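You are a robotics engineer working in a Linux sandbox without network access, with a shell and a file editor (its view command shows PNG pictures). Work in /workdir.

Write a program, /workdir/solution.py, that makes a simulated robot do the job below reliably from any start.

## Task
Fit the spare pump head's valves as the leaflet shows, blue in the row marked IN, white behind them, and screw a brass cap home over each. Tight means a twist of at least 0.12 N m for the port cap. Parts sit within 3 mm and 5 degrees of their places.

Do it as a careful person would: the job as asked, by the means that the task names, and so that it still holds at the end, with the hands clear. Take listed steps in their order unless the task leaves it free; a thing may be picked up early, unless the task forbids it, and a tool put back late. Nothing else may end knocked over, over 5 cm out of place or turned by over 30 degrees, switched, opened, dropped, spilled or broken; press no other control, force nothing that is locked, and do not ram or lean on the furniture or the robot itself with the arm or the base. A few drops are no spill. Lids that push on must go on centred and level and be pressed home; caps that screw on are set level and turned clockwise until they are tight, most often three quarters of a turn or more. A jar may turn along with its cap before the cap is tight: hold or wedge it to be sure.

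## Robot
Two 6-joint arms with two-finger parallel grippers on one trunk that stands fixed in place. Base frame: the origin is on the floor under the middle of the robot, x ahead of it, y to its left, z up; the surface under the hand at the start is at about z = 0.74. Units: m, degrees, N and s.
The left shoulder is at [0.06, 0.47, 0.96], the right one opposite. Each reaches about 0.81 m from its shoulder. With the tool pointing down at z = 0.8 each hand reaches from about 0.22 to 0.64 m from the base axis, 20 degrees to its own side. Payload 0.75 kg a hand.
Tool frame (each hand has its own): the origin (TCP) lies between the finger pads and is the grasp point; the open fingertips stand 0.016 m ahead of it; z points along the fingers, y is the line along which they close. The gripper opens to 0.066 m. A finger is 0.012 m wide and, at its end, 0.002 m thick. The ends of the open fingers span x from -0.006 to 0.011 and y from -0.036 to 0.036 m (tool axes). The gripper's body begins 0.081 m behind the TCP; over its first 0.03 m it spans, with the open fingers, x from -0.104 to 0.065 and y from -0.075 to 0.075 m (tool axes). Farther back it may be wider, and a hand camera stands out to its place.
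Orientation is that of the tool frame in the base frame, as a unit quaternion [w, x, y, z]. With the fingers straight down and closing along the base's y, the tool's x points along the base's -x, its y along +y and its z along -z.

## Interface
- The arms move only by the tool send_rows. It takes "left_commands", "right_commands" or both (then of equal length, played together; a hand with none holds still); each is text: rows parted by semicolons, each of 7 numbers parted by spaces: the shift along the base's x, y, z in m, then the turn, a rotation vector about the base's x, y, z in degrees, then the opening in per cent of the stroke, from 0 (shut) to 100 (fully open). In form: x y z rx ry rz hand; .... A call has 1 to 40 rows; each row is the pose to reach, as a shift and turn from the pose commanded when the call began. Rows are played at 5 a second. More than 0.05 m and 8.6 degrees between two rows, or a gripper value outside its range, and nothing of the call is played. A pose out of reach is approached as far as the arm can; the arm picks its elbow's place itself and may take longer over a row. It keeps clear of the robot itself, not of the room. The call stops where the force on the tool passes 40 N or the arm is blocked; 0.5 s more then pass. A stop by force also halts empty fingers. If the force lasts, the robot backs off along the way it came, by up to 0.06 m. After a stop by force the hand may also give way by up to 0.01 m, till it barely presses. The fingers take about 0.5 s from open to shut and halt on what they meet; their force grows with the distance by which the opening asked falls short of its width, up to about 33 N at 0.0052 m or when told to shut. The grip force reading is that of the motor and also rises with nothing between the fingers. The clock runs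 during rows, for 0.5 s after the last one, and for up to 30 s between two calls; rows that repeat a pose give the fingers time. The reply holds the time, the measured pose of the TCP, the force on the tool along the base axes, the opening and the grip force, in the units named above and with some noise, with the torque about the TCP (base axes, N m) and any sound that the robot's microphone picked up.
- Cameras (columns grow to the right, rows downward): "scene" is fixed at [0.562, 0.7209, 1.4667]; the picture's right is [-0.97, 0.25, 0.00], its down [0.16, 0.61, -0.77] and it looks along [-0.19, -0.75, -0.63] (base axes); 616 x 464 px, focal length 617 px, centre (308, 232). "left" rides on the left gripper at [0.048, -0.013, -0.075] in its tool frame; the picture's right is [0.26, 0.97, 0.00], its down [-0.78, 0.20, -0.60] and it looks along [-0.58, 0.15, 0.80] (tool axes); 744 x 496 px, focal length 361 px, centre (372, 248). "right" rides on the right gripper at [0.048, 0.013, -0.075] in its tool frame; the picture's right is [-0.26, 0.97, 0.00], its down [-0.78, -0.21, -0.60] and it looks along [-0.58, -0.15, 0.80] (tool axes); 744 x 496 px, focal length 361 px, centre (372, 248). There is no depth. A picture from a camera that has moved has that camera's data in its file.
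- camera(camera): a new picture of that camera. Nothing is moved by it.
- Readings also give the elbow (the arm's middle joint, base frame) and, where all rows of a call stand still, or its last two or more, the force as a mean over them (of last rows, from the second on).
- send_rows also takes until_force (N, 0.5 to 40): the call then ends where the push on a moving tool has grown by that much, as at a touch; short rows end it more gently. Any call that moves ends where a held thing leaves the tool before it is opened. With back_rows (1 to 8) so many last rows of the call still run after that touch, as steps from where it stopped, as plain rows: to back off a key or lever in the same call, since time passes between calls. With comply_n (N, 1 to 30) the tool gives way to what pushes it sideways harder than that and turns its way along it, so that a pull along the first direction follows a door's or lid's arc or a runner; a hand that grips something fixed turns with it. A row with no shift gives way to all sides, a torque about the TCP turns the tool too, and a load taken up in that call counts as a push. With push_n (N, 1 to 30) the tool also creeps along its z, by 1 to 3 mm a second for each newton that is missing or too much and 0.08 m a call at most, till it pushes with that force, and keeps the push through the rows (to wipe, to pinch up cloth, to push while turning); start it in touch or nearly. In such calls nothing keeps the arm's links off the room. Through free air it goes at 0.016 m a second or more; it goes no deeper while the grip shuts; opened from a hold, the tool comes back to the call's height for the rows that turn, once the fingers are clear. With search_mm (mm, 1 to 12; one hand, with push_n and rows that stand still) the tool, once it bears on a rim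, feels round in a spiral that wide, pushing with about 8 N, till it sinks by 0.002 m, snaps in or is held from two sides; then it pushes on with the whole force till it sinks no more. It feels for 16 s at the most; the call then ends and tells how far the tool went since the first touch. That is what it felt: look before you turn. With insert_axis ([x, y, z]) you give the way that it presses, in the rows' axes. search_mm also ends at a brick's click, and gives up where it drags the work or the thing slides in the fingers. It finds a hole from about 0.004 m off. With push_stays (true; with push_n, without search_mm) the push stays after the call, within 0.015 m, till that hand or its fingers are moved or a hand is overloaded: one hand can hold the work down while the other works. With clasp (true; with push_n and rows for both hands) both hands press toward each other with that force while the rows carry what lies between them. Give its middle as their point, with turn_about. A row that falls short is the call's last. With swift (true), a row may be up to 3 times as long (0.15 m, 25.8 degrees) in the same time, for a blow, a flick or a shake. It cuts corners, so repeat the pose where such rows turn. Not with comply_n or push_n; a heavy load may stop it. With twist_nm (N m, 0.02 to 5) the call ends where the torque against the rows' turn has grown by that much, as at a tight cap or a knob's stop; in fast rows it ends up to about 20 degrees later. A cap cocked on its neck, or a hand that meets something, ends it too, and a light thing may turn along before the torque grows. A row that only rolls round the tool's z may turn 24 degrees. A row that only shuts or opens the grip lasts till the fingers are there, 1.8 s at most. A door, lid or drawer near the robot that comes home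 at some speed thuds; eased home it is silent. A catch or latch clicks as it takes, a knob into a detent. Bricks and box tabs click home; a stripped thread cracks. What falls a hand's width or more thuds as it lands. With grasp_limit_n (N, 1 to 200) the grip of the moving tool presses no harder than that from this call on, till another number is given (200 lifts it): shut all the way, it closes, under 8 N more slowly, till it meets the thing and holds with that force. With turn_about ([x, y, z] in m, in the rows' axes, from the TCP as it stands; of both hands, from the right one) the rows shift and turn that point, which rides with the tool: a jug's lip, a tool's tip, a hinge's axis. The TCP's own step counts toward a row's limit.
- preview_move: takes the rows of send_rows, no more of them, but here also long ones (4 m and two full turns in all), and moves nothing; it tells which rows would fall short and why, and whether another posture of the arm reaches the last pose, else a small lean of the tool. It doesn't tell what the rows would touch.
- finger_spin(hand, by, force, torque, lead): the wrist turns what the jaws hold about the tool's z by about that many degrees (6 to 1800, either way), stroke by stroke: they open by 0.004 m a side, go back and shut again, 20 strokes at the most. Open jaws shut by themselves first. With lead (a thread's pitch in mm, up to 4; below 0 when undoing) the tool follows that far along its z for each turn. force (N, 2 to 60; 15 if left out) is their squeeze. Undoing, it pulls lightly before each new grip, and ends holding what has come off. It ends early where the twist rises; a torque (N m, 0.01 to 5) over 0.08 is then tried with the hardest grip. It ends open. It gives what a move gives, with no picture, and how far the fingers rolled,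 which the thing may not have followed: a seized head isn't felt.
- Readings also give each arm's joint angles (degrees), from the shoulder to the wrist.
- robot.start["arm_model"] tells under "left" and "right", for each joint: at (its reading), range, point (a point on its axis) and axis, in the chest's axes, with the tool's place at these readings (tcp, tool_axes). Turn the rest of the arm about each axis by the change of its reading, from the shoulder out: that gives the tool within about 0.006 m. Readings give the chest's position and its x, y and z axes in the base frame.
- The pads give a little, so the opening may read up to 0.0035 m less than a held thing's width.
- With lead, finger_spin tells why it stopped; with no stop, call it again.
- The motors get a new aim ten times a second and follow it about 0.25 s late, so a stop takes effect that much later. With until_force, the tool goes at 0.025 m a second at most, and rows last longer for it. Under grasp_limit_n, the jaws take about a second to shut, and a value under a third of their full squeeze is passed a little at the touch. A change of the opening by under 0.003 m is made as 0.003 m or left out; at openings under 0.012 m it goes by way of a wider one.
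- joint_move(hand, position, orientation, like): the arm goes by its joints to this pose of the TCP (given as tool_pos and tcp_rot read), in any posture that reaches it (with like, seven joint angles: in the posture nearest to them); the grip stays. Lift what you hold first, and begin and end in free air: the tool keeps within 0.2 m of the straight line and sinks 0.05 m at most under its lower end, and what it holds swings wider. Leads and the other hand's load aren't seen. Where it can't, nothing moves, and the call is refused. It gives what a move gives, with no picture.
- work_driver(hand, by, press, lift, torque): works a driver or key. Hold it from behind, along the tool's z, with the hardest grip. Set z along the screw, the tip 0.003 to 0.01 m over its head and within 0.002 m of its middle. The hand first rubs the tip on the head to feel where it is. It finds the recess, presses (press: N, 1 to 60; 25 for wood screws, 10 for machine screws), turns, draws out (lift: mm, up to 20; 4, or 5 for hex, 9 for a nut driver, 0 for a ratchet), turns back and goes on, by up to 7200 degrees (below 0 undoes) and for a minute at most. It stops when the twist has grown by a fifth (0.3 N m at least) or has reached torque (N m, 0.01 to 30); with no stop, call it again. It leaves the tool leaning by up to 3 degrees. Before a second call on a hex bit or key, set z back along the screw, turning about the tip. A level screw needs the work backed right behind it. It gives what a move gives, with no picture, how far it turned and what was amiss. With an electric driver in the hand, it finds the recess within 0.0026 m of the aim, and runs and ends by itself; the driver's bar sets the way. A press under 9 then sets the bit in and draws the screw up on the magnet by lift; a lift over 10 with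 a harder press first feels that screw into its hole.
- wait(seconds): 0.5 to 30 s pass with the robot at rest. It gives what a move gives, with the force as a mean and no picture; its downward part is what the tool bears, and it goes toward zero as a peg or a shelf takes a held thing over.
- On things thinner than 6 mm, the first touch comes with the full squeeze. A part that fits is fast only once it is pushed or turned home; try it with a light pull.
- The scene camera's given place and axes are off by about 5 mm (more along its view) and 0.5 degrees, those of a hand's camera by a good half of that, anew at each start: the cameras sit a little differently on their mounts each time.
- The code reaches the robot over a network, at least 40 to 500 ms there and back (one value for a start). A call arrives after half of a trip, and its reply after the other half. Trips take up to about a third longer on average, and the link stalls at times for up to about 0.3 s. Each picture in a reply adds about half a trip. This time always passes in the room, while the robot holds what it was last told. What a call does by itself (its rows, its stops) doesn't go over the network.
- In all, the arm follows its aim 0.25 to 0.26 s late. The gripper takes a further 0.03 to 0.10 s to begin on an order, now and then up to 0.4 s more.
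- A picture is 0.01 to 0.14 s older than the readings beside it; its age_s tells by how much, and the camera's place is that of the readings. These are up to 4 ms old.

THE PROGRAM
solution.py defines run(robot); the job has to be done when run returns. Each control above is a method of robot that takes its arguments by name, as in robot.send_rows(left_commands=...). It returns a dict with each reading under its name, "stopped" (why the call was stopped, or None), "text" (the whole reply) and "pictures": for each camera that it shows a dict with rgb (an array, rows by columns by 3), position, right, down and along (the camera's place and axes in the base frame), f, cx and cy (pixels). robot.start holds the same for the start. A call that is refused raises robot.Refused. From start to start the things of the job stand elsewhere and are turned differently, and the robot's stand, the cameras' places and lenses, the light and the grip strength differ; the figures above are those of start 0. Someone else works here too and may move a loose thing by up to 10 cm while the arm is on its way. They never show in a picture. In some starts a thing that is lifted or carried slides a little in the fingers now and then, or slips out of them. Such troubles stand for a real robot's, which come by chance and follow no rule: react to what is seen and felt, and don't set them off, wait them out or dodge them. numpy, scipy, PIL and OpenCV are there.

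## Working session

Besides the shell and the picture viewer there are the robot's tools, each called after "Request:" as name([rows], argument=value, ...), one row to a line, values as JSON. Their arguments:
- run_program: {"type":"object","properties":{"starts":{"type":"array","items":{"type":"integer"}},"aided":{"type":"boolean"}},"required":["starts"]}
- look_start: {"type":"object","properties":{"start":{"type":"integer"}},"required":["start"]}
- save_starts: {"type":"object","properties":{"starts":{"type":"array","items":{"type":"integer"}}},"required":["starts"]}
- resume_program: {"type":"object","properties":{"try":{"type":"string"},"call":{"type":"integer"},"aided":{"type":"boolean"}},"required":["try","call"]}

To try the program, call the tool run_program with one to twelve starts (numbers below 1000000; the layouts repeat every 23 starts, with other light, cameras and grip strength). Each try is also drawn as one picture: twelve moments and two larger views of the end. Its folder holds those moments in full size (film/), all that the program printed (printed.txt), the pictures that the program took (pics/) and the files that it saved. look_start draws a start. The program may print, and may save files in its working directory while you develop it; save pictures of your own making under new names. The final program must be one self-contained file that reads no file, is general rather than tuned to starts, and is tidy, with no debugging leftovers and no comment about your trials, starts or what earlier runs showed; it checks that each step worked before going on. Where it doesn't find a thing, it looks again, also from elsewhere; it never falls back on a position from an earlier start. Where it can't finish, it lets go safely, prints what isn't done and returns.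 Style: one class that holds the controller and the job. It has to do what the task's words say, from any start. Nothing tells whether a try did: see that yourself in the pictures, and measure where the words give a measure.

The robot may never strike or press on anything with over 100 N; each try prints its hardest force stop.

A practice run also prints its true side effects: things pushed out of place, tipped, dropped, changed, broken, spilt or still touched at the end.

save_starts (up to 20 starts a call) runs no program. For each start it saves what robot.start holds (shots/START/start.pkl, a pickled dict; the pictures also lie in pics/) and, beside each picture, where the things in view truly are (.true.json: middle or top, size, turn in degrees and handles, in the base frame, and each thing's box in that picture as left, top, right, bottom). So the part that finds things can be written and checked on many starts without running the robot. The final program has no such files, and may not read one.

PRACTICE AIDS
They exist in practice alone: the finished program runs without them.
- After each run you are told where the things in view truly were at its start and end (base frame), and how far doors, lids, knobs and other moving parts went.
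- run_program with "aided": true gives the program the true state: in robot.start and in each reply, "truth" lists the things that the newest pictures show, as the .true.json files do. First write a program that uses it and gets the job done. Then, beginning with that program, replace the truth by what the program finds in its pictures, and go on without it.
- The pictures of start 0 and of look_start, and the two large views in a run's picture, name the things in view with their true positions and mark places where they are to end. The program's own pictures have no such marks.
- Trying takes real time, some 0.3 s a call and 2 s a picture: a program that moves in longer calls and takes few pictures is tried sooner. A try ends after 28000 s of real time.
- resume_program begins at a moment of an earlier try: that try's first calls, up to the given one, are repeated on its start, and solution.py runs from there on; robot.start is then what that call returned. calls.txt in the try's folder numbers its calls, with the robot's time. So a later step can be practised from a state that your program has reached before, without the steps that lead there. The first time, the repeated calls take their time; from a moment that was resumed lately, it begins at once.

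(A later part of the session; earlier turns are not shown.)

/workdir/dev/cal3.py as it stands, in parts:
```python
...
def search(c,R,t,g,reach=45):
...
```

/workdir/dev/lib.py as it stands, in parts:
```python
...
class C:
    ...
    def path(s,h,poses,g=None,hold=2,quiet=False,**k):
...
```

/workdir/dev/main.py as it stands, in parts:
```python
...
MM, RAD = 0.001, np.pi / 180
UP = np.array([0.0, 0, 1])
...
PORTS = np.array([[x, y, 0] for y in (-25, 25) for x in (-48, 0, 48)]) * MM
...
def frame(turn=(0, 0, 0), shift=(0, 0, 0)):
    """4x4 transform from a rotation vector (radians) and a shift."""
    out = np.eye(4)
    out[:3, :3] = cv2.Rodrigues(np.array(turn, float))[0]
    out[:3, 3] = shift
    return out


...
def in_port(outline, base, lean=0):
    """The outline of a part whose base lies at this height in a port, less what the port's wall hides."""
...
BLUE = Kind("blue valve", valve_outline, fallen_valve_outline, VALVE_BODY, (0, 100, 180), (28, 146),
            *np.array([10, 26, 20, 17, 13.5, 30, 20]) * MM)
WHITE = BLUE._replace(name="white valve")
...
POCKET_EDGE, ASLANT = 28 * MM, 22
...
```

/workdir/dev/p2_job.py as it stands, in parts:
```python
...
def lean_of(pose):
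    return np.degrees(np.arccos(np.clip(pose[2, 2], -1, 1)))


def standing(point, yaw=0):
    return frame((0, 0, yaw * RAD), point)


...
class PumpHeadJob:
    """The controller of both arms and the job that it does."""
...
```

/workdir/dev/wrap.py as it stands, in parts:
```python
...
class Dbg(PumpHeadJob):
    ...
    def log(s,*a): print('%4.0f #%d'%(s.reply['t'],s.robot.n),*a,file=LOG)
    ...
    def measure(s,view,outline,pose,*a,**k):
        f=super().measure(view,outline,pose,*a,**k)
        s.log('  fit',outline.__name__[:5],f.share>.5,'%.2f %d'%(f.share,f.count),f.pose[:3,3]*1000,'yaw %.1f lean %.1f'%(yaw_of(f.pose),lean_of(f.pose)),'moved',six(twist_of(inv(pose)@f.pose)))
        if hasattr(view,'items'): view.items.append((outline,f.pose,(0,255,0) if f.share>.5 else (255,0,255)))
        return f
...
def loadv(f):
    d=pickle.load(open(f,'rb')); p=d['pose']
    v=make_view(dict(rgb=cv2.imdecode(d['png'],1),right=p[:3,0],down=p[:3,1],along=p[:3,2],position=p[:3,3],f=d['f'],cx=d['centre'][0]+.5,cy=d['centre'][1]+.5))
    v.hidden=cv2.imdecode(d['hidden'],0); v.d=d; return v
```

Request:
run_program(starts=[107,85,94,110,111,101])

```text
start 107: the program ran to its end; ended at 970 s after 491 calls; force stops 0; side effects: ph out2 on the floor; picture: runs/037_start107/film.png
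truly, at the start (base frame, m): inlet valve middle [0.57, 0.168, 0.753], turned 115.0 degrees; inlet valve middle [0.671, 0.135, 0.753], turned -125.0 degrees; inlet valve middle [0.616, 0.094, 0.753], turned -88.0 degrees; outlet valve middle [0.363, -0.028, 0.753], turned -167.0 degrees; outlet valve middle [0.391, -0.067, 0.753], turned -124.0 degrees; outlet valve middle [0.416, -0.133, 0.753], turned 111.0 degrees; port cap middle [0.401, 0.204, 0.751], turned -175.0 degrees; port cap middle [0.53, 0.219, 0.751], turned -129.0 degrees; port cap middle [0.481, 0.181, 0.751], turned -132.0 degrees; port cap middle [0.436, 0.133, 0.751], turned -112.0 degrees; port cap middle [0.354, 0.065, 0.751], turned -148.0 degrees; port cap middle [0.309, 0.106, 0.751], turned -167.0 degrees; nozzle kit box middle [0.612, 0.23, 0.75], turned -42.0 degrees; brown mailer right inner wall middle [0.63, 0.34, 0.741], turned to -0.0 degrees (shut 90.0, open 0.0); leaflet middle [0.682, -0.107, 0.873], turned -131.0 degrees; brown mailer right wall top middle [0.654, 0.364, 0.741], turned to -0.0 degrees (shut 90.0, open 0.0)
truly, at the end (base frame, m): inlet valve middle [0.486, 0.04, 0.773], turned 100.0 degrees; inlet valve middle [0.452, 0.006, 0.773], turned -95.0 degrees; inlet valve middle [0.519, 0.074, 0.773], turned -142.0 degrees; outlet valve middle [0.555, 0.039, 0.773], turned -90.0 degrees; outlet valve middle [0.487, -0.029, 0.773], turned -62.0 degrees; outlet valve middle [0.552, -0.127, 0.009], turned -37.0 degrees; port cap middle [0.401, 0.204, 0.751], turned -175.0 degrees; port cap middle [0.53, 0.219, 0.751], turned -129.0 degrees; port cap middle [0.481, 0.181, 0.751], turned -132.0 degrees; port cap middle [0.436, 0.133, 0.751], turned -112.0 degrees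; port cap middle [0.354, 0.065, 0.751], turned -148.0 degrees; port cap middle [0.309, 0.106, 0.751], turned -167.0 degrees; tap lever middle [0.465, -0.489, 1.02], turned to -0.0 degrees (shut 0.0, open 90.0)
truly, parts that move: brown mailer right inner wall turns from 90 (shut) to 0 (open) degrees: -0 at the start, -0 to -0 on the way, -0 at the end; brown mailer right wall top turns from 90 (shut) to 0 (open) degrees: -0 at the start, -0 to -0 on the way, -0 at the end; tap lever turns from 0 (shut) to 90 (open) degrees: -0 at the start, -0 to -0 on the way, -0 at the end; brown mailer right back ear turns from 90 (shut) to 0 (open) degrees: 0 at the start, 0 to 0 on the way, 0 at the end; brown mailer right lid wing turns from 90 (shut) to 0 (open) degrees: 0 at the start, 0 to 0 on the way, 0 at the end; brown mailer right outer wall turns from 90 (shut) to 0 (open) degrees: -0 at the start, -0 to -0 on the way, -0 at the end; brown mailer right front ear turns from 90 (shut) to 0 (open) degrees: -0 at the start, -0 to -0 on the way, -0 at the end
Setback: practice drop.
Setback: practice drop.
Setback: practice drop.
Setback: a white valve is not where it was left.
Setback: practice drop.
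Setback: a white valve is missing.
Setback: a white valve is missing.
Setback: a white valve is missing.
Not done: 1 x white valve to fit, 6 x cap to fit, 6 x cap to tighten.

start 85: the program ran to its end; ended at 424 s after 289 calls; force stops 0; side effects: none; picture: runs/037_start85/film.png
truly, at the start (base frame, m): inlet valve middle [0.576, 0.236, 0.753], turned -119.0 degrees; inlet valve middle [0.609, 0.168, 0.753], turned -108.0 degrees; inlet valve middle [0.671, 0.247, 0.753], turned 31.0 degrees; outlet valve middle [0.352, 0.003, 0.753], turned -151.0 degrees; outlet valve middle [0.408, -0.031, 0.753], turned -128.0 degrees; outlet valve middle [0.462, -0.078, 0.753], turned -96.0 degrees; port cap middle [0.446, 0.272, 0.751], turned -120.0 degrees; port cap middle [0.525, 0.259, 0.751], turned -136.0 degrees; port cap middle [0.363, 0.185, 0.751], turned -162.0 degrees; port cap middle [0.413, 0.225, 0.751], turned 51.0 degrees; port cap middle [0.34, 0.117, 0.751], turned 150.0 degrees; port cap middle [0.312, 0.051, 0.751], turned -32.0 degrees; nozzle kit box middle [0.612, 0.301, 0.75], turned -42.0 degrees; brown mailer right inner wall middle [0.63, 0.411, 0.741], turned to -0.0 degrees (shut 90.0, open 0.0); brown mailer right wall top middle [0.654, 0.435, 0.741], turned to -0.0 degrees (shut 90.0, open 0.0); brown mailer right front ear middle [0.63, 0.526, 0.741], turned to -0.0 degrees (shut 90.0, open 0.0)
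truly, at the end (base frame, m): inlet valve middle [0.486, 0.111, 0.773], turned -104.0 degrees; inlet valve middle [0.52, 0.145, 0.773], turned -45.0 degrees; inlet valve middle [0.452, 0.077, 0.773], turned -45.0 degrees; outlet valve middle [0.487, 0.042, 0.773], turned -180.0 degrees; outlet valve middle [0.555, 0.11, 0.773], turned -1.0 degrees; outlet valve middle [0.521, 0.076, 0.773], turned -174.0 degrees; port cap middle [0.446, 0.272, 0.751], turned -120.0 degrees; port cap middle [0.525, 0.259, 0.751], turned -136.0 degrees; port cap middle [0.363, 0.185, 0.751], turned -162.0 degrees; port cap middle [0.413, 0.225, 0.751], turned 51.0 degrees; port cap middle [0.34, 0.117, 0.751], turned 150.0 degrees; port cap middle [0.312, 0.051, 0.751], turned -32.0 degrees; tap lever middle [0.465, -0.418, 1.02], turned to -0.0 degrees (shut 0.0, open 90.0)
truly, parts that move: brown mailer right inner wall turns from 90 (shut) to 0 (open) degrees: -0 at the start, -0 to -0 on the way, -0 at the end; brown mailer right wall top turns from 90 (shut) to 0 (open) degrees: -0 at the start, -0 to -0 on the way, -0 at the end; brown mailer right front ear turns from 90 (shut) to 0 (open) degrees: -0 at the start, -0 to -0 on the way, -0 at the end; tap lever turns from 0 (shut) to 90 (open) degrees: -0 at the start, -0 to -0 on the way, -0 at the end; brown mailer right back ear turns from 90 (shut) to 0 (open) degrees: 0 at the start, 0 to 0 on the way, 0 at the end; brown mailer right lid wing turns from 90 (shut) to 0 (open) degrees: 0 at the start, 0 to 0 on the way, 0 at the end; brown mailer right outer wall turns from 90 (shut) to 0 (open) degrees: -0 at the start, -0 to -0 on the way, -0 at the end
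Setback: practice drop.
Setback: practice drop.
Setback: practice drop.
Setback: practice drop.
Setback: practice drop.
valves done
All six valves are fitted and all six caps are tight.

start 94: the program ran to its end; ended at 930 s after 518 calls; force stops 3, the hardest at 49 N; side effects: none; picture: runs/037_start94/film.png
truly, at the start (base frame, m): inlet valve middle [0.578, 0.18, 0.753], turned 4.0 degrees; inlet valve middle [0.611, 0.146, 0.753], turned 8.0 degrees; inlet valve middle [0.656, 0.119, 0.753], turned -67.0 degrees; outlet valve middle [0.324, -0.034, 0.753], turned -53.0 degrees; outlet valve middle [0.386, -0.095, 0.753], turned -105.0 degrees; outlet valve middle [0.442, -0.104, 0.753], turned -91.0 degrees; port cap middle [0.4, 0.172, 0.751], turned -118.0 degrees; port cap middle [0.525, 0.215, 0.751], turned -159.0 degrees; port cap middle [0.478, 0.148, 0.751], turned -135.0 degrees; port cap middle [0.398, 0.087, 0.751], turned -108.0 degrees; port cap middle [0.335, 0.056, 0.751], turned 107.0 degrees; port cap middle [0.257, 0.073, 0.751], turned 134.0 degrees; nozzle kit box middle [0.612, 0.23, 0.75], turned -42.0 degrees; brown mailer right inner wall middle [0.63, 0.341, 0.741], turned to -0.0 degrees (shut 90.0, open 0.0); brown mailer right wall top middle [0.654, 0.365, 0.741], turned to -0.0 degrees (shut 90.0, open 0.0)
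truly, at the end (base frame, m): inlet valve middle [0.486, 0.04, 0.773], turned -12.0 degrees; inlet valve middle [0.52, 0.074, 0.773], turned -58.0 degrees; inlet valve middle [0.452, 0.007, 0.773], turned -6.0 degrees; outlet valve middle [0.555, 0.039, 0.773], turned 152.0 degrees; outlet valve middle [0.521, 0.005, 0.773], turned -90.0 degrees; outlet valve middle [0.487, -0.029, 0.773], turned -64.0 degrees; port cap middle [0.4, 0.172, 0.751], turned -118.0 degrees; port cap middle [0.525, 0.215, 0.751], turned -159.0 degrees; port cap middle [0.478, 0.148, 0.751], turned -135.0 degrees; port cap middle [0.398, 0.087, 0.751], turned -108.0 degrees; port cap middle [0.335, 0.056, 0.751], turned 107.0 degrees; port cap middle [0.257, 0.073, 0.751], turned 134.0 degrees; tap lever middle [0.465, -0.489, 1.02], turned to -0.0 degrees (shut 0.0, open 90.0)
truly, parts that move: brown mailer right inner wall turns from 90 (shut) to 0 (open) degrees: -0 at the start, -0 to -0 on the way, -0 at the end; brown mailer right wall top turns from 90 (shut) to 0 (open) degrees: -0 at the start, -0 to -0 on the way, -0 at the end; brown mailer right back ear turns from 90 (shut) to 0 (open) degrees: 0 at the start, 0 to 0 on the way, 0 at the end; brown mailer right lid wing turns from 90 (shut) to 0 (open) degrees: 0 at the start, 0 to 0 on the way, 0 at the end; brown mailer right outer wall turns from 90 (shut) to 0 (open) degrees: -0 at the start, -0 to -0 on the way, -0 at the end; brown mailer right front ear turns from 90 (shut) to 0 (open) degrees: -0 at the start, -0 to -0 on the way, -0 at the end; tap lever turns from 0 (shut) to 90 (open) degrees: -0 at the start, -0 to -0 on the way, -0 at the end; brown mailer front wall turns from 90 (shut) to 0 (open) degrees: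 0 at the start, 0 to 0 on the way, 0 at the end
Setback: practice drop.
Setback: practice drop.
Setback: practice drop.
Setback: practice drop.
Setback: a white valve is not where it was left.
Setback: the left arm was stopped: stopped in row 4 (left hand): the force on the tool passed its limit at 41 N (the readings are from after the stop); the commanded pose is now the measured one.
Setback: the left arm was stopped: stopped in row 3 (left hand): the force on the tool passed its limit at 49 N (the readings are from after the stop); the commanded pose is now the measured one.
Setback: the left arm was stopped: stopped in row 3 (left hand): the force on the tool passed its limit at 48 N (the readings are from after the stop); the commanded pose is now the measured one.
Setback: practice drop.
valves done
All six valves are fitted and all six caps are tight.

start 110: the program ran to its end; ended at 532 s after 238 calls; force stops 0; side effects: none; picture: runs/037_start110/film.png
truly, at the start (base frame, m): inlet valve middle [0.512, -0.115, 0.753], turned -177.0 degrees; inlet valve middle [0.623, -0.206, 0.753], turned -176.0 degrees; inlet valve middle [0.647, -0.25, 0.753], turned 45.0 degrees; outlet valve middle [0.349, -0.132, 0.753], turned 143.0 degrees; outlet valve middle [0.37, -0.341, 0.753], turned 166.0 degrees; outlet valve middle [0.303, -0.301, 0.753], turned -94.0 degrees; port cap middle [0.532, -0.037, 0.751], turned 175.0 degrees; port cap middle [0.636, -0.11, 0.751], turned -24.0 degrees; port cap middle [0.466, -0.07, 0.751], turned 170.0 degrees; port cap middle [0.462, -0.127, 0.751], turned 173.0 degrees; port cap middle [0.401, -0.071, 0.751], turned -164.0 degrees; port cap middle [0.304, -0.101, 0.751], turned -89.0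 degrees; leaflet middle [0.491, -0.476, 0.873], turned -178.0 degrees; tap lever middle [0.083, -0.574, 1.02], turned to -0.0 degrees (shut 0.0, open 90.0)
truly, at the end (base frame, m): inlet valve middle [0.424, -0.215, 0.773], turned 132.0 degrees; inlet valve middle [0.469, -0.217, 0.78], turned 119.0 degrees; inlet valve middle [0.517, -0.24, 0.786], turned -84.0 degrees; outlet valve middle [0.349, -0.132, 0.753], turned 143.0 degrees; outlet valve middle [0.37, -0.341, 0.753], turned 166.0 degrees; outlet valve middle [0.303, -0.301, 0.753], turned -94.0 degrees; port cap middle [0.532, -0.037, 0.751], turned 175.0 degrees; port cap middle [0.636, -0.11, 0.751], turned -24.0 degrees; port cap middle [0.466, -0.07, 0.751], turned 170.0 degrees; port cap middle [0.462, -0.127, 0.751], turned 173.0 degrees; port cap middle [0.401, -0.071, 0.751], turned -164.0 degrees; port cap middle [0.304, -0.101, 0.751], turned -89.0 degrees; tap lever middle [0.083, -0.574, 1.02], turned to -0.0 degrees (shut 0.0, open 90.0); leaflet middle [0.491, -0.476, 0.873], turned -178.0 degrees
truly, parts that move: tap lever turns from 0 (shut) to 90 (open) degrees: -0 at the start, -0 to -0 on the way, -0 at the end; brown mailer right inner wall turns from 90 (shut) to 0 (open) degrees: -0 at the start, -0 to -0 on the way, -0 at the end; brown mailer right wall top turns from 90 (shut) to 0 (open) degrees: -0 at the start, -0 to -0 on the way, -0 at the end; brown mailer right outer wall turns from 90 (shut) to 0 (open) degrees: -0 at the start, -0 to -0 on the way, -0 at the end; brown mailer right back ear turns from 90 (shut) to 0 (open) degrees: 0 at the start, 0 to 0 on the way, 0 at the end; brown mailer right lid wing turns from 90 (shut) to 0 (open) degrees: 0 at the start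, 0 to 0 on the way, 0 at the end
Setback: a blue valve has moved.
Setback: practice drop.
Setback: practice drop.
Setback: a blue valve is not where it was left.
Setback: a blue valve is missing.
Setback: a blue valve is missing.
Setback: a blue valve is not where it was left.
Setback: a blue valve is missing.
Not done: 1 x blue valve to fit, 3 x white valve to fit, 6 x cap to fit, 6 x cap to tighten.

start 111: the program ran to its end; ended at 878 s after 434 calls; force stops 0; side effects: none; picture: runs/037_start111/film.png
truly, at the start (base frame, m): inlet valve middle [0.531, 0.206, 0.753], turned -109.0 degrees; inlet valve middle [0.6, 0.24, 0.753], turned -130.0 degrees; inlet valve middle [0.625, -0.004, 0.753], turned -79.0 degrees; outlet valve middle [0.401, 0.007, 0.753], turned -149.0 degrees; outlet valve middle [0.437, -0.051, 0.753], turned -144.0 degrees; outlet valve middle [0.591, -0.049, 0.753], turned -87.0 degrees; port cap middle [0.514, 0.278, 0.751], turned -134.0 degrees; port cap middle [0.461, 0.213, 0.751], turned -128.0 degrees; port cap middle [0.485, 0.15, 0.751], turned -137.0 degrees; port cap middle [0.412, 0.129, 0.751], turned -139.0 degrees; port cap middle [0.37, 0.088, 0.751], turned -129.0 degrees; port cap middle [0.335, 0.158, 0.751], turned -157.0 degrees; nozzle kit box middle [0.647, 0.265, 0.75], turned -42.0 degrees; brown mailer right inner wall middle [0.666, 0.376, 0.741], turned to -0.0 degrees (shut 90.0, open 0.0); brown mailer right wall top middle [0.69, 0.4, 0.741], turned to -0.0 degrees (shut 90.0, open 0.0); brown mailer right front ear middle [0.665, 0.491, 0.741], turned to -0.0 degrees (shut 90.0, open 0.0)
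truly, at the end (base frame, m): inlet valve middle [0.521, 0.076, 0.773], turned -90.0 degrees; inlet valve middle [0.555, 0.11, 0.773], turned 149.0 degrees; inlet valve middle [0.487, 0.042, 0.773], turned -78.0 degrees; outlet valve middle [0.557, 0.041, 0.773], turned -163.0 degrees; outlet valve middle [0.59, 0.074, 0.773], turned -71.0 degrees; outlet valve middle [0.523, 0.006, 0.773], turned 170.0 degrees; port cap middle [0.514, 0.278, 0.751], turned -134.0 degrees; port cap middle [0.461, 0.213, 0.751], turned -128.0 degrees; port cap middle [0.485, 0.15, 0.751], turned -137.0 degrees; port cap middle [0.412, 0.129, 0.751], turned -139.0 degrees; port cap middle [0.475, 0.334, 0.751], turned 89.0 degrees; port cap middle [0.335, 0.158, 0.751], turned -157.0 degrees
truly, parts that move: brown mailer right inner wall turns from 90 (shut) to 0 (open) degrees: -0 at the start, -0 to -0 on the way, -0 at the end; brown mailer right wall top turns from 90 (shut) to 0 (open) degrees: -0 at the start, -0 to -0 on the way, -0 at the end; brown mailer right front ear turns from 90 (shut) to 0 (open) degrees: -0 at the start, -0 to -0 on the way, -0 at the end; brown mailer right lid wing turns from 90 (shut) to 0 (open) degrees: 0 at the start, 0 to 0 on the way, 0 at the end; tap lever turns from 0 (shut) to 90 (open) degrees: -0 at the start, -0 to -0 on the way, -0 at the end; brown mailer right outer wall turns from 90 (shut) to 0 (open) degrees: -0 at the start, -0 to -0 on the way, -0 at the end
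Setback: practice drop.
Setback: practice drop.
Setback: practice drop.
Setback: the jaws missed a white valve.
Setback: practice drop.
Setback: practice drop.
Setback: a white valve does not stand where it did.
valves done
All six valves are fitted and all six caps are tight.

start 101: the program ran to its end; ended at 437 s after 292 calls; force stops 0; side effects: none; picture: runs/037_start101/film.png
truly, at the start (base frame, m): inlet valve middle [0.382, 0.232, 0.753], turned 68.0 degrees; inlet valve middle [0.522, 0.305, 0.753], turned -88.0 degrees; inlet valve middle [0.631, 0.2, 0.753], turned -76.0 degrees; outlet valve middle [0.324, 0.043, 0.753], turned 0.0 degrees; outlet valve middle [0.353, -0.002, 0.753], turned -114.0 degrees; outlet valve middle [0.404, -0.027, 0.753], turned -65.0 degrees; port cap middle [0.381, 0.3, 0.751], turned -129.0 degrees; port cap middle [0.48, 0.328, 0.751], turned -143.0 degrees; port cap middle [0.415, 0.265, 0.751], turned -126.0 degrees; port cap middle [0.337, 0.203, 0.751], turned -158.0 degrees; port cap middle [0.281, 0.166, 0.751], turned -131.0 degrees; port cap middle [0.315, 0.122, 0.751], turned -108.0 degrees; leaflet middle [0.66, -0.013, 0.873], turned -140.0 degrees; nozzle kit box middle [0.576, 0.336, 0.75], turned -42.0 degrees; brown mailer right inner wall middle [0.595, 0.446, 0.741], turned to -0.0 degrees (shut 90.0, open 0.0); tap lever middle [0.429, -0.383, 1.02], turned to -0.0 degrees (shut 0.0, open 90.0)
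truly, at the end (base frame, m): inlet valve middle [0.417, 0.112, 0.773], turned 114.0 degrees; inlet valve middle [0.45, 0.146, 0.773], turned -108.0 degrees; inlet valve middle [0.484, 0.18, 0.773], turned -123.0 degrees; outlet valve middle [0.52, 0.145, 0.773], turned -22.0 degrees; outlet valve middle [0.486, 0.111, 0.773], turned -60.0 degrees; outlet valve middle [0.452, 0.077, 0.773], turned 30.0 degrees; port cap middle [0.381, 0.3, 0.751], turned -129.0 degrees; port cap middle [0.48, 0.328, 0.751], turned -143.0 degrees; port cap middle [0.415, 0.265, 0.751], turned -126.0 degrees; port cap middle [0.337, 0.203, 0.751], turned -158.0 degrees; port cap middle [0.281, 0.166, 0.751], turned -131.0 degrees; port cap middle [0.315, 0.122, 0.751], turned -108.0 degrees; tap lever middle [0.429, -0.383, 1.02], turned to -0.0 degrees (shut 0.0, open 90.0); nozzle kit box middle [0.576, 0.336, 0.75], turned -42.0 degrees
truly, parts that move: brown mailer right inner wall turns from 90 (shut) to 0 (open) degrees: -0 at the start, -0 to -0 on the way, -0 at the end; tap lever turns from 0 (shut) to 90 (open) degrees: -0 at the start, -0 to -0 on the way, -0 at the end; brown mailer right lid wing turns from 90 (shut) to 0 (open) degrees: 0 at the start, 0 to 0 on the way, 0 at the end; brown mailer right wall top turns from 90 (shut) to 0 (open) degrees: -0 at the start, -0 to -0 on the way, -0 at the end; brown mailer right outer wall turns from 90 (shut) to 0 (open) degrees: -0 at the start, -0 to -0 on the way, -0 at the end
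Setback: practice drop.
Setback: a blue valve does not stand where it did.
Setback: practice drop.
Setback: practice drop.
Setback: practice drop.
Setback: practice drop.
valves done
All six valves are fitted and all six caps are tight.
```

```bash
cd /workdir
for s in 110 107; do echo == $s; grep -E "DROP|CHECK|SEIZE|SETDOWN|SETBACK|EXAMINE.*True" runs/037_start$s/log.txt | awk '{$1="";print}' | sed 's/check_valve//; s/ valve//' | cut -c1-84 | tail -n +$([ $s = 107 ] && echo 14 || echo 2) | head -22; done
```

```text
== 110
 #11 CHECKPOINT blue[0, 1, 2]
 #15 SETBACK a blue has moved @ transfer>fetch
 #17 CHECKPOINT survey
 #25 CHECKPOINT blue[0, 1, 2]
 #37 DROP blue 1 off 2.7
 #38 SETBACK practice drop @ transfer>fit_valve>raise_over
 #44 CHECK  blue 1 True
 #44 CHECKPOINT survey
 #52 CHECKPOINT blue[0, 2]
 #68 CHECK  blue 2 True
 #68 CHECKPOINT blue[0]
 #80 DROP blue 0 off 4.9
 #81 SETBACK practice drop @ transfer>fit_valve>raise_over
 #89 CHECK  blue 0 False
 #90 CHECKPOINT survey
 #100 EXAMINE blue True 0.49 0.70 [-45.9 -0.0 43.7] lean 87 low 33.4 False
 #100 CHECKPOINT rescue
 #102 SETBACK a blue is not where it was left @ rescue
 #104 CHECKPOINT survey
 #138 CHECK  blue 0 False
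 #139 CHECKPOINT blue[0]
 #139 SETBACK a blue is missing @ transfer
== 107
 #73 EXAMINE blue True 0.63 1.08 [-149.9 -55.0 13.0] lean 2 low -2.9 True
 #85 CHECK  blue 1 True
 #85 CHECKPOINT blue[2]
 #87 EXAMINE blue True 0.60 0.98 [-198.2 -217.1 13.0] lean 2 low -4.9 True
 #95 DROP blue 2 off 4.4
 #96 SETBACK practice drop @ transfer>fit_valve>raise_over
 #104 CHECK  blue 2 False
 #105 SEIZE right blue h-0 t15 strain 0.2 cost 1.4
 #120 SETDOWN [114.3 -103.2 13.5] lean 7
 #120 CHECKPOINT survey
 #129 CHECKPOINT rescue
 #131 EXAMINE blue True 0.53 1.02 [114.7 -103.6 13.0] lean 0 low 1.0 True
 #131 CHECKPOINT blue[2]
 #133 EXAMINE blue True 0.60 0.99 [114.1 -103.0 13.0] lean 1 low -2.0 True
 #148 CHECK  blue 2 True
 #148 CHECKPOINT white[3, 4, 5]
 #161 DROP white 5 off 5.5
 #162 SETBACK practice drop @ transfer>fit_valve>raise_over
 #170 CHECK  white 5 False
 #171 CHECKPOINT survey
 #196 EXAMINE white True 0.43 1.11 [169.5 140.8 20.6] lean 94 low 10.9 False
 #196 CHECKPOINT rescue
```

```bash
cd /workdir; grep -A40 "DROP blue valve 1" runs/037_start110/log.txt | grep -E "look|fit v|CHECK " | head -7 | cut -c1-95; grep -B3 "EXAMINE" runs/037_start110/log.txt | grep -E "look|EXAMINE" | paste - - | awk '{$1="";$2="";$5="";$6="";print}' | grep -E "\[-[3-6][0-9]\.[0-9] -?1?[0-9]\.[0-9]" | head -8| cut -c1-100
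cat > dev/e9.py <<'E'
"""seated against cocked fits in the last view of each valve check"""
import sys,os,re,glob; sys.path.insert(0,'/workdir/dev'); os.chdir('/tmp')
from wrap import *
from multiprocessing import Pool
os.chdir('/workdir')
def one(a):
    tag,f,kind,port=a; v=loadv(f); kind=BLUE if kind=='blue' else WHITE
    poses=[standing(PORTS[port]+POCKET_EDGE*UP,h)@frame((0,ASLANT*RAD,0)) for h in range(0,360,20)]
    c=max((PumpHeadJob.measure(v,in_port(kind.outline,POCKET_EDGE,ASLANT),p,[3,2,0.1,0.7,0.7,0.7],4) for p in poses),key=lambda f:f.score)
    s=PumpHeadJob.measure(v,in_port(kind.outline,kind.seat),standing(PORTS[port]+kind.seat*UP),[3,3,0.1,0.7,0.7,4],20)
    return tag,f[9:-4],kind.name[0],s.share,s.score,lean_of(s.pose),c.share,c.score,lean_of(c.pose)
jobs=[]
for f in sorted(sum((glob.glob(f'runs/{r}_start*/log.txt') for r in sys.argv[1:]),[])):
    looks=[]; drop=False
    for l in open(f):
        if m:=re.search(r'  look (\d+)',l): looks.append(int(m[1]))
        if 'DROP' in l: drop=True
        if m:=re.search(r'CHECK check_valve (\w+) valve (\d) (\w+)',l):
            if m[3]=='True': jobs.append(('drop' if drop else 'set',f[:-7]+'v%03d.pkl'%looks[-1],m[1],int(m[2])))
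            drop=False
R=Pool(2).map(one,jobs)
A=np.array([r[3:] for r in R]); print(len(R),'seated lean pct',np.percentile(A[:,2],[50,90,100]))
for r in sorted(R,key=lambda r:r[4]-r[7])[:8]: print(*r[:3],'seated %.2f %.0f lean %.1f | cocked %.2f %.0f lean %.1f'%r[3:])
E
python3 dev/e9.py 036 037
```

```text
  87 #42   look 15
  87 #42   fit visib False 0.25 86 [0.0 -24.4 20.7] yaw 0.0 lean 2.8 moved [-2.8 -0.5 0.0 0.0 0
  89 #44   look 16
  89 #44   fit visib False 0.38 97 [0.6 -24.1 22.1] yaw -0.5 lean 10.9 moved [-8.6 6.6 0.0 0.6 
  89 #44 CHECK check_valve blue valve 1 True
  93 #46   look 17
  93 #46   fit valve True 0.62 158 [-108.2 -192.4 -0.9] yaw -0.0 lean 0.0 moved [0.0 -0.0 -0.0 
  look 38   EXAMINE blue valve True 0.49 0.70 [-45.9 -0.0 43.7] lean 87 low 33.4 False
  look 39   EXAMINE blue valve False 0.45 0.48 [-45.9 -0.0 43.7] lean 95 low 28.7 False
  look 44   EXAMINE blue valve False 0.45 0.77 [-64.0 -5.0 34.0] lean 36 low -1.1 False
  look 62   EXAMINE blue valve False 0.41 0.64 [-64.0 -5.0 34.0] lean 23 low 27.7 False
  look 80   EXAMINE blue valve True 0.57 0.55 [-44.6 0.1 45.2] lean 98 low 35.9 False
  look 81   EXAMINE blue valve False 0.47 0.46 [-44.6 0.1 45.2] lean 95 low 29.6 False
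  look 86   EXAMINE blue valve False 0.41 0.77 [-64.0 -5.0 34.0] lean 35 low -1.2 False
64 seated lean pct [1.1 2.0 13.4]
drop start110/v016 b seated 0.38 5 lean 10.9 | cocked 0.58 30 lean 24.4
set start71/v142 w seated 0.40 -0 lean 13.4 | cocked 0.46 18 lean 26.0
set start101/v030 b seated 0.56 28 lean 0.5 | cocked 0.54 23 lean 19.3
set start107/v062 w seated 0.63 29 lean 2.6 | cocked 0.54 23 lean 23.3
set start85/v051 b seated 0.57 32 lean 1.4 | cocked 0.57 24 lean 17.8
set start107/v052 b seated 0.54 29 lean 2.6 | cocked 0.54 21 lean 17.8
set start94/v067 b seated 0.58 30 lean 0.6 | cocked 0.54 21 lean 18.6
set start107/v111 w seated 0.65 33 lean 2.1 | cocked 0.54 24 lean 21.5
```

```bash
cd /workdir; wc -l dev/p1_vision.py dev/p2_job.py dev/main.py
```

```text
   412 dev/p1_vision.py
  1227 dev/p2_job.py
  1639 dev/main.py
  3278 total
```

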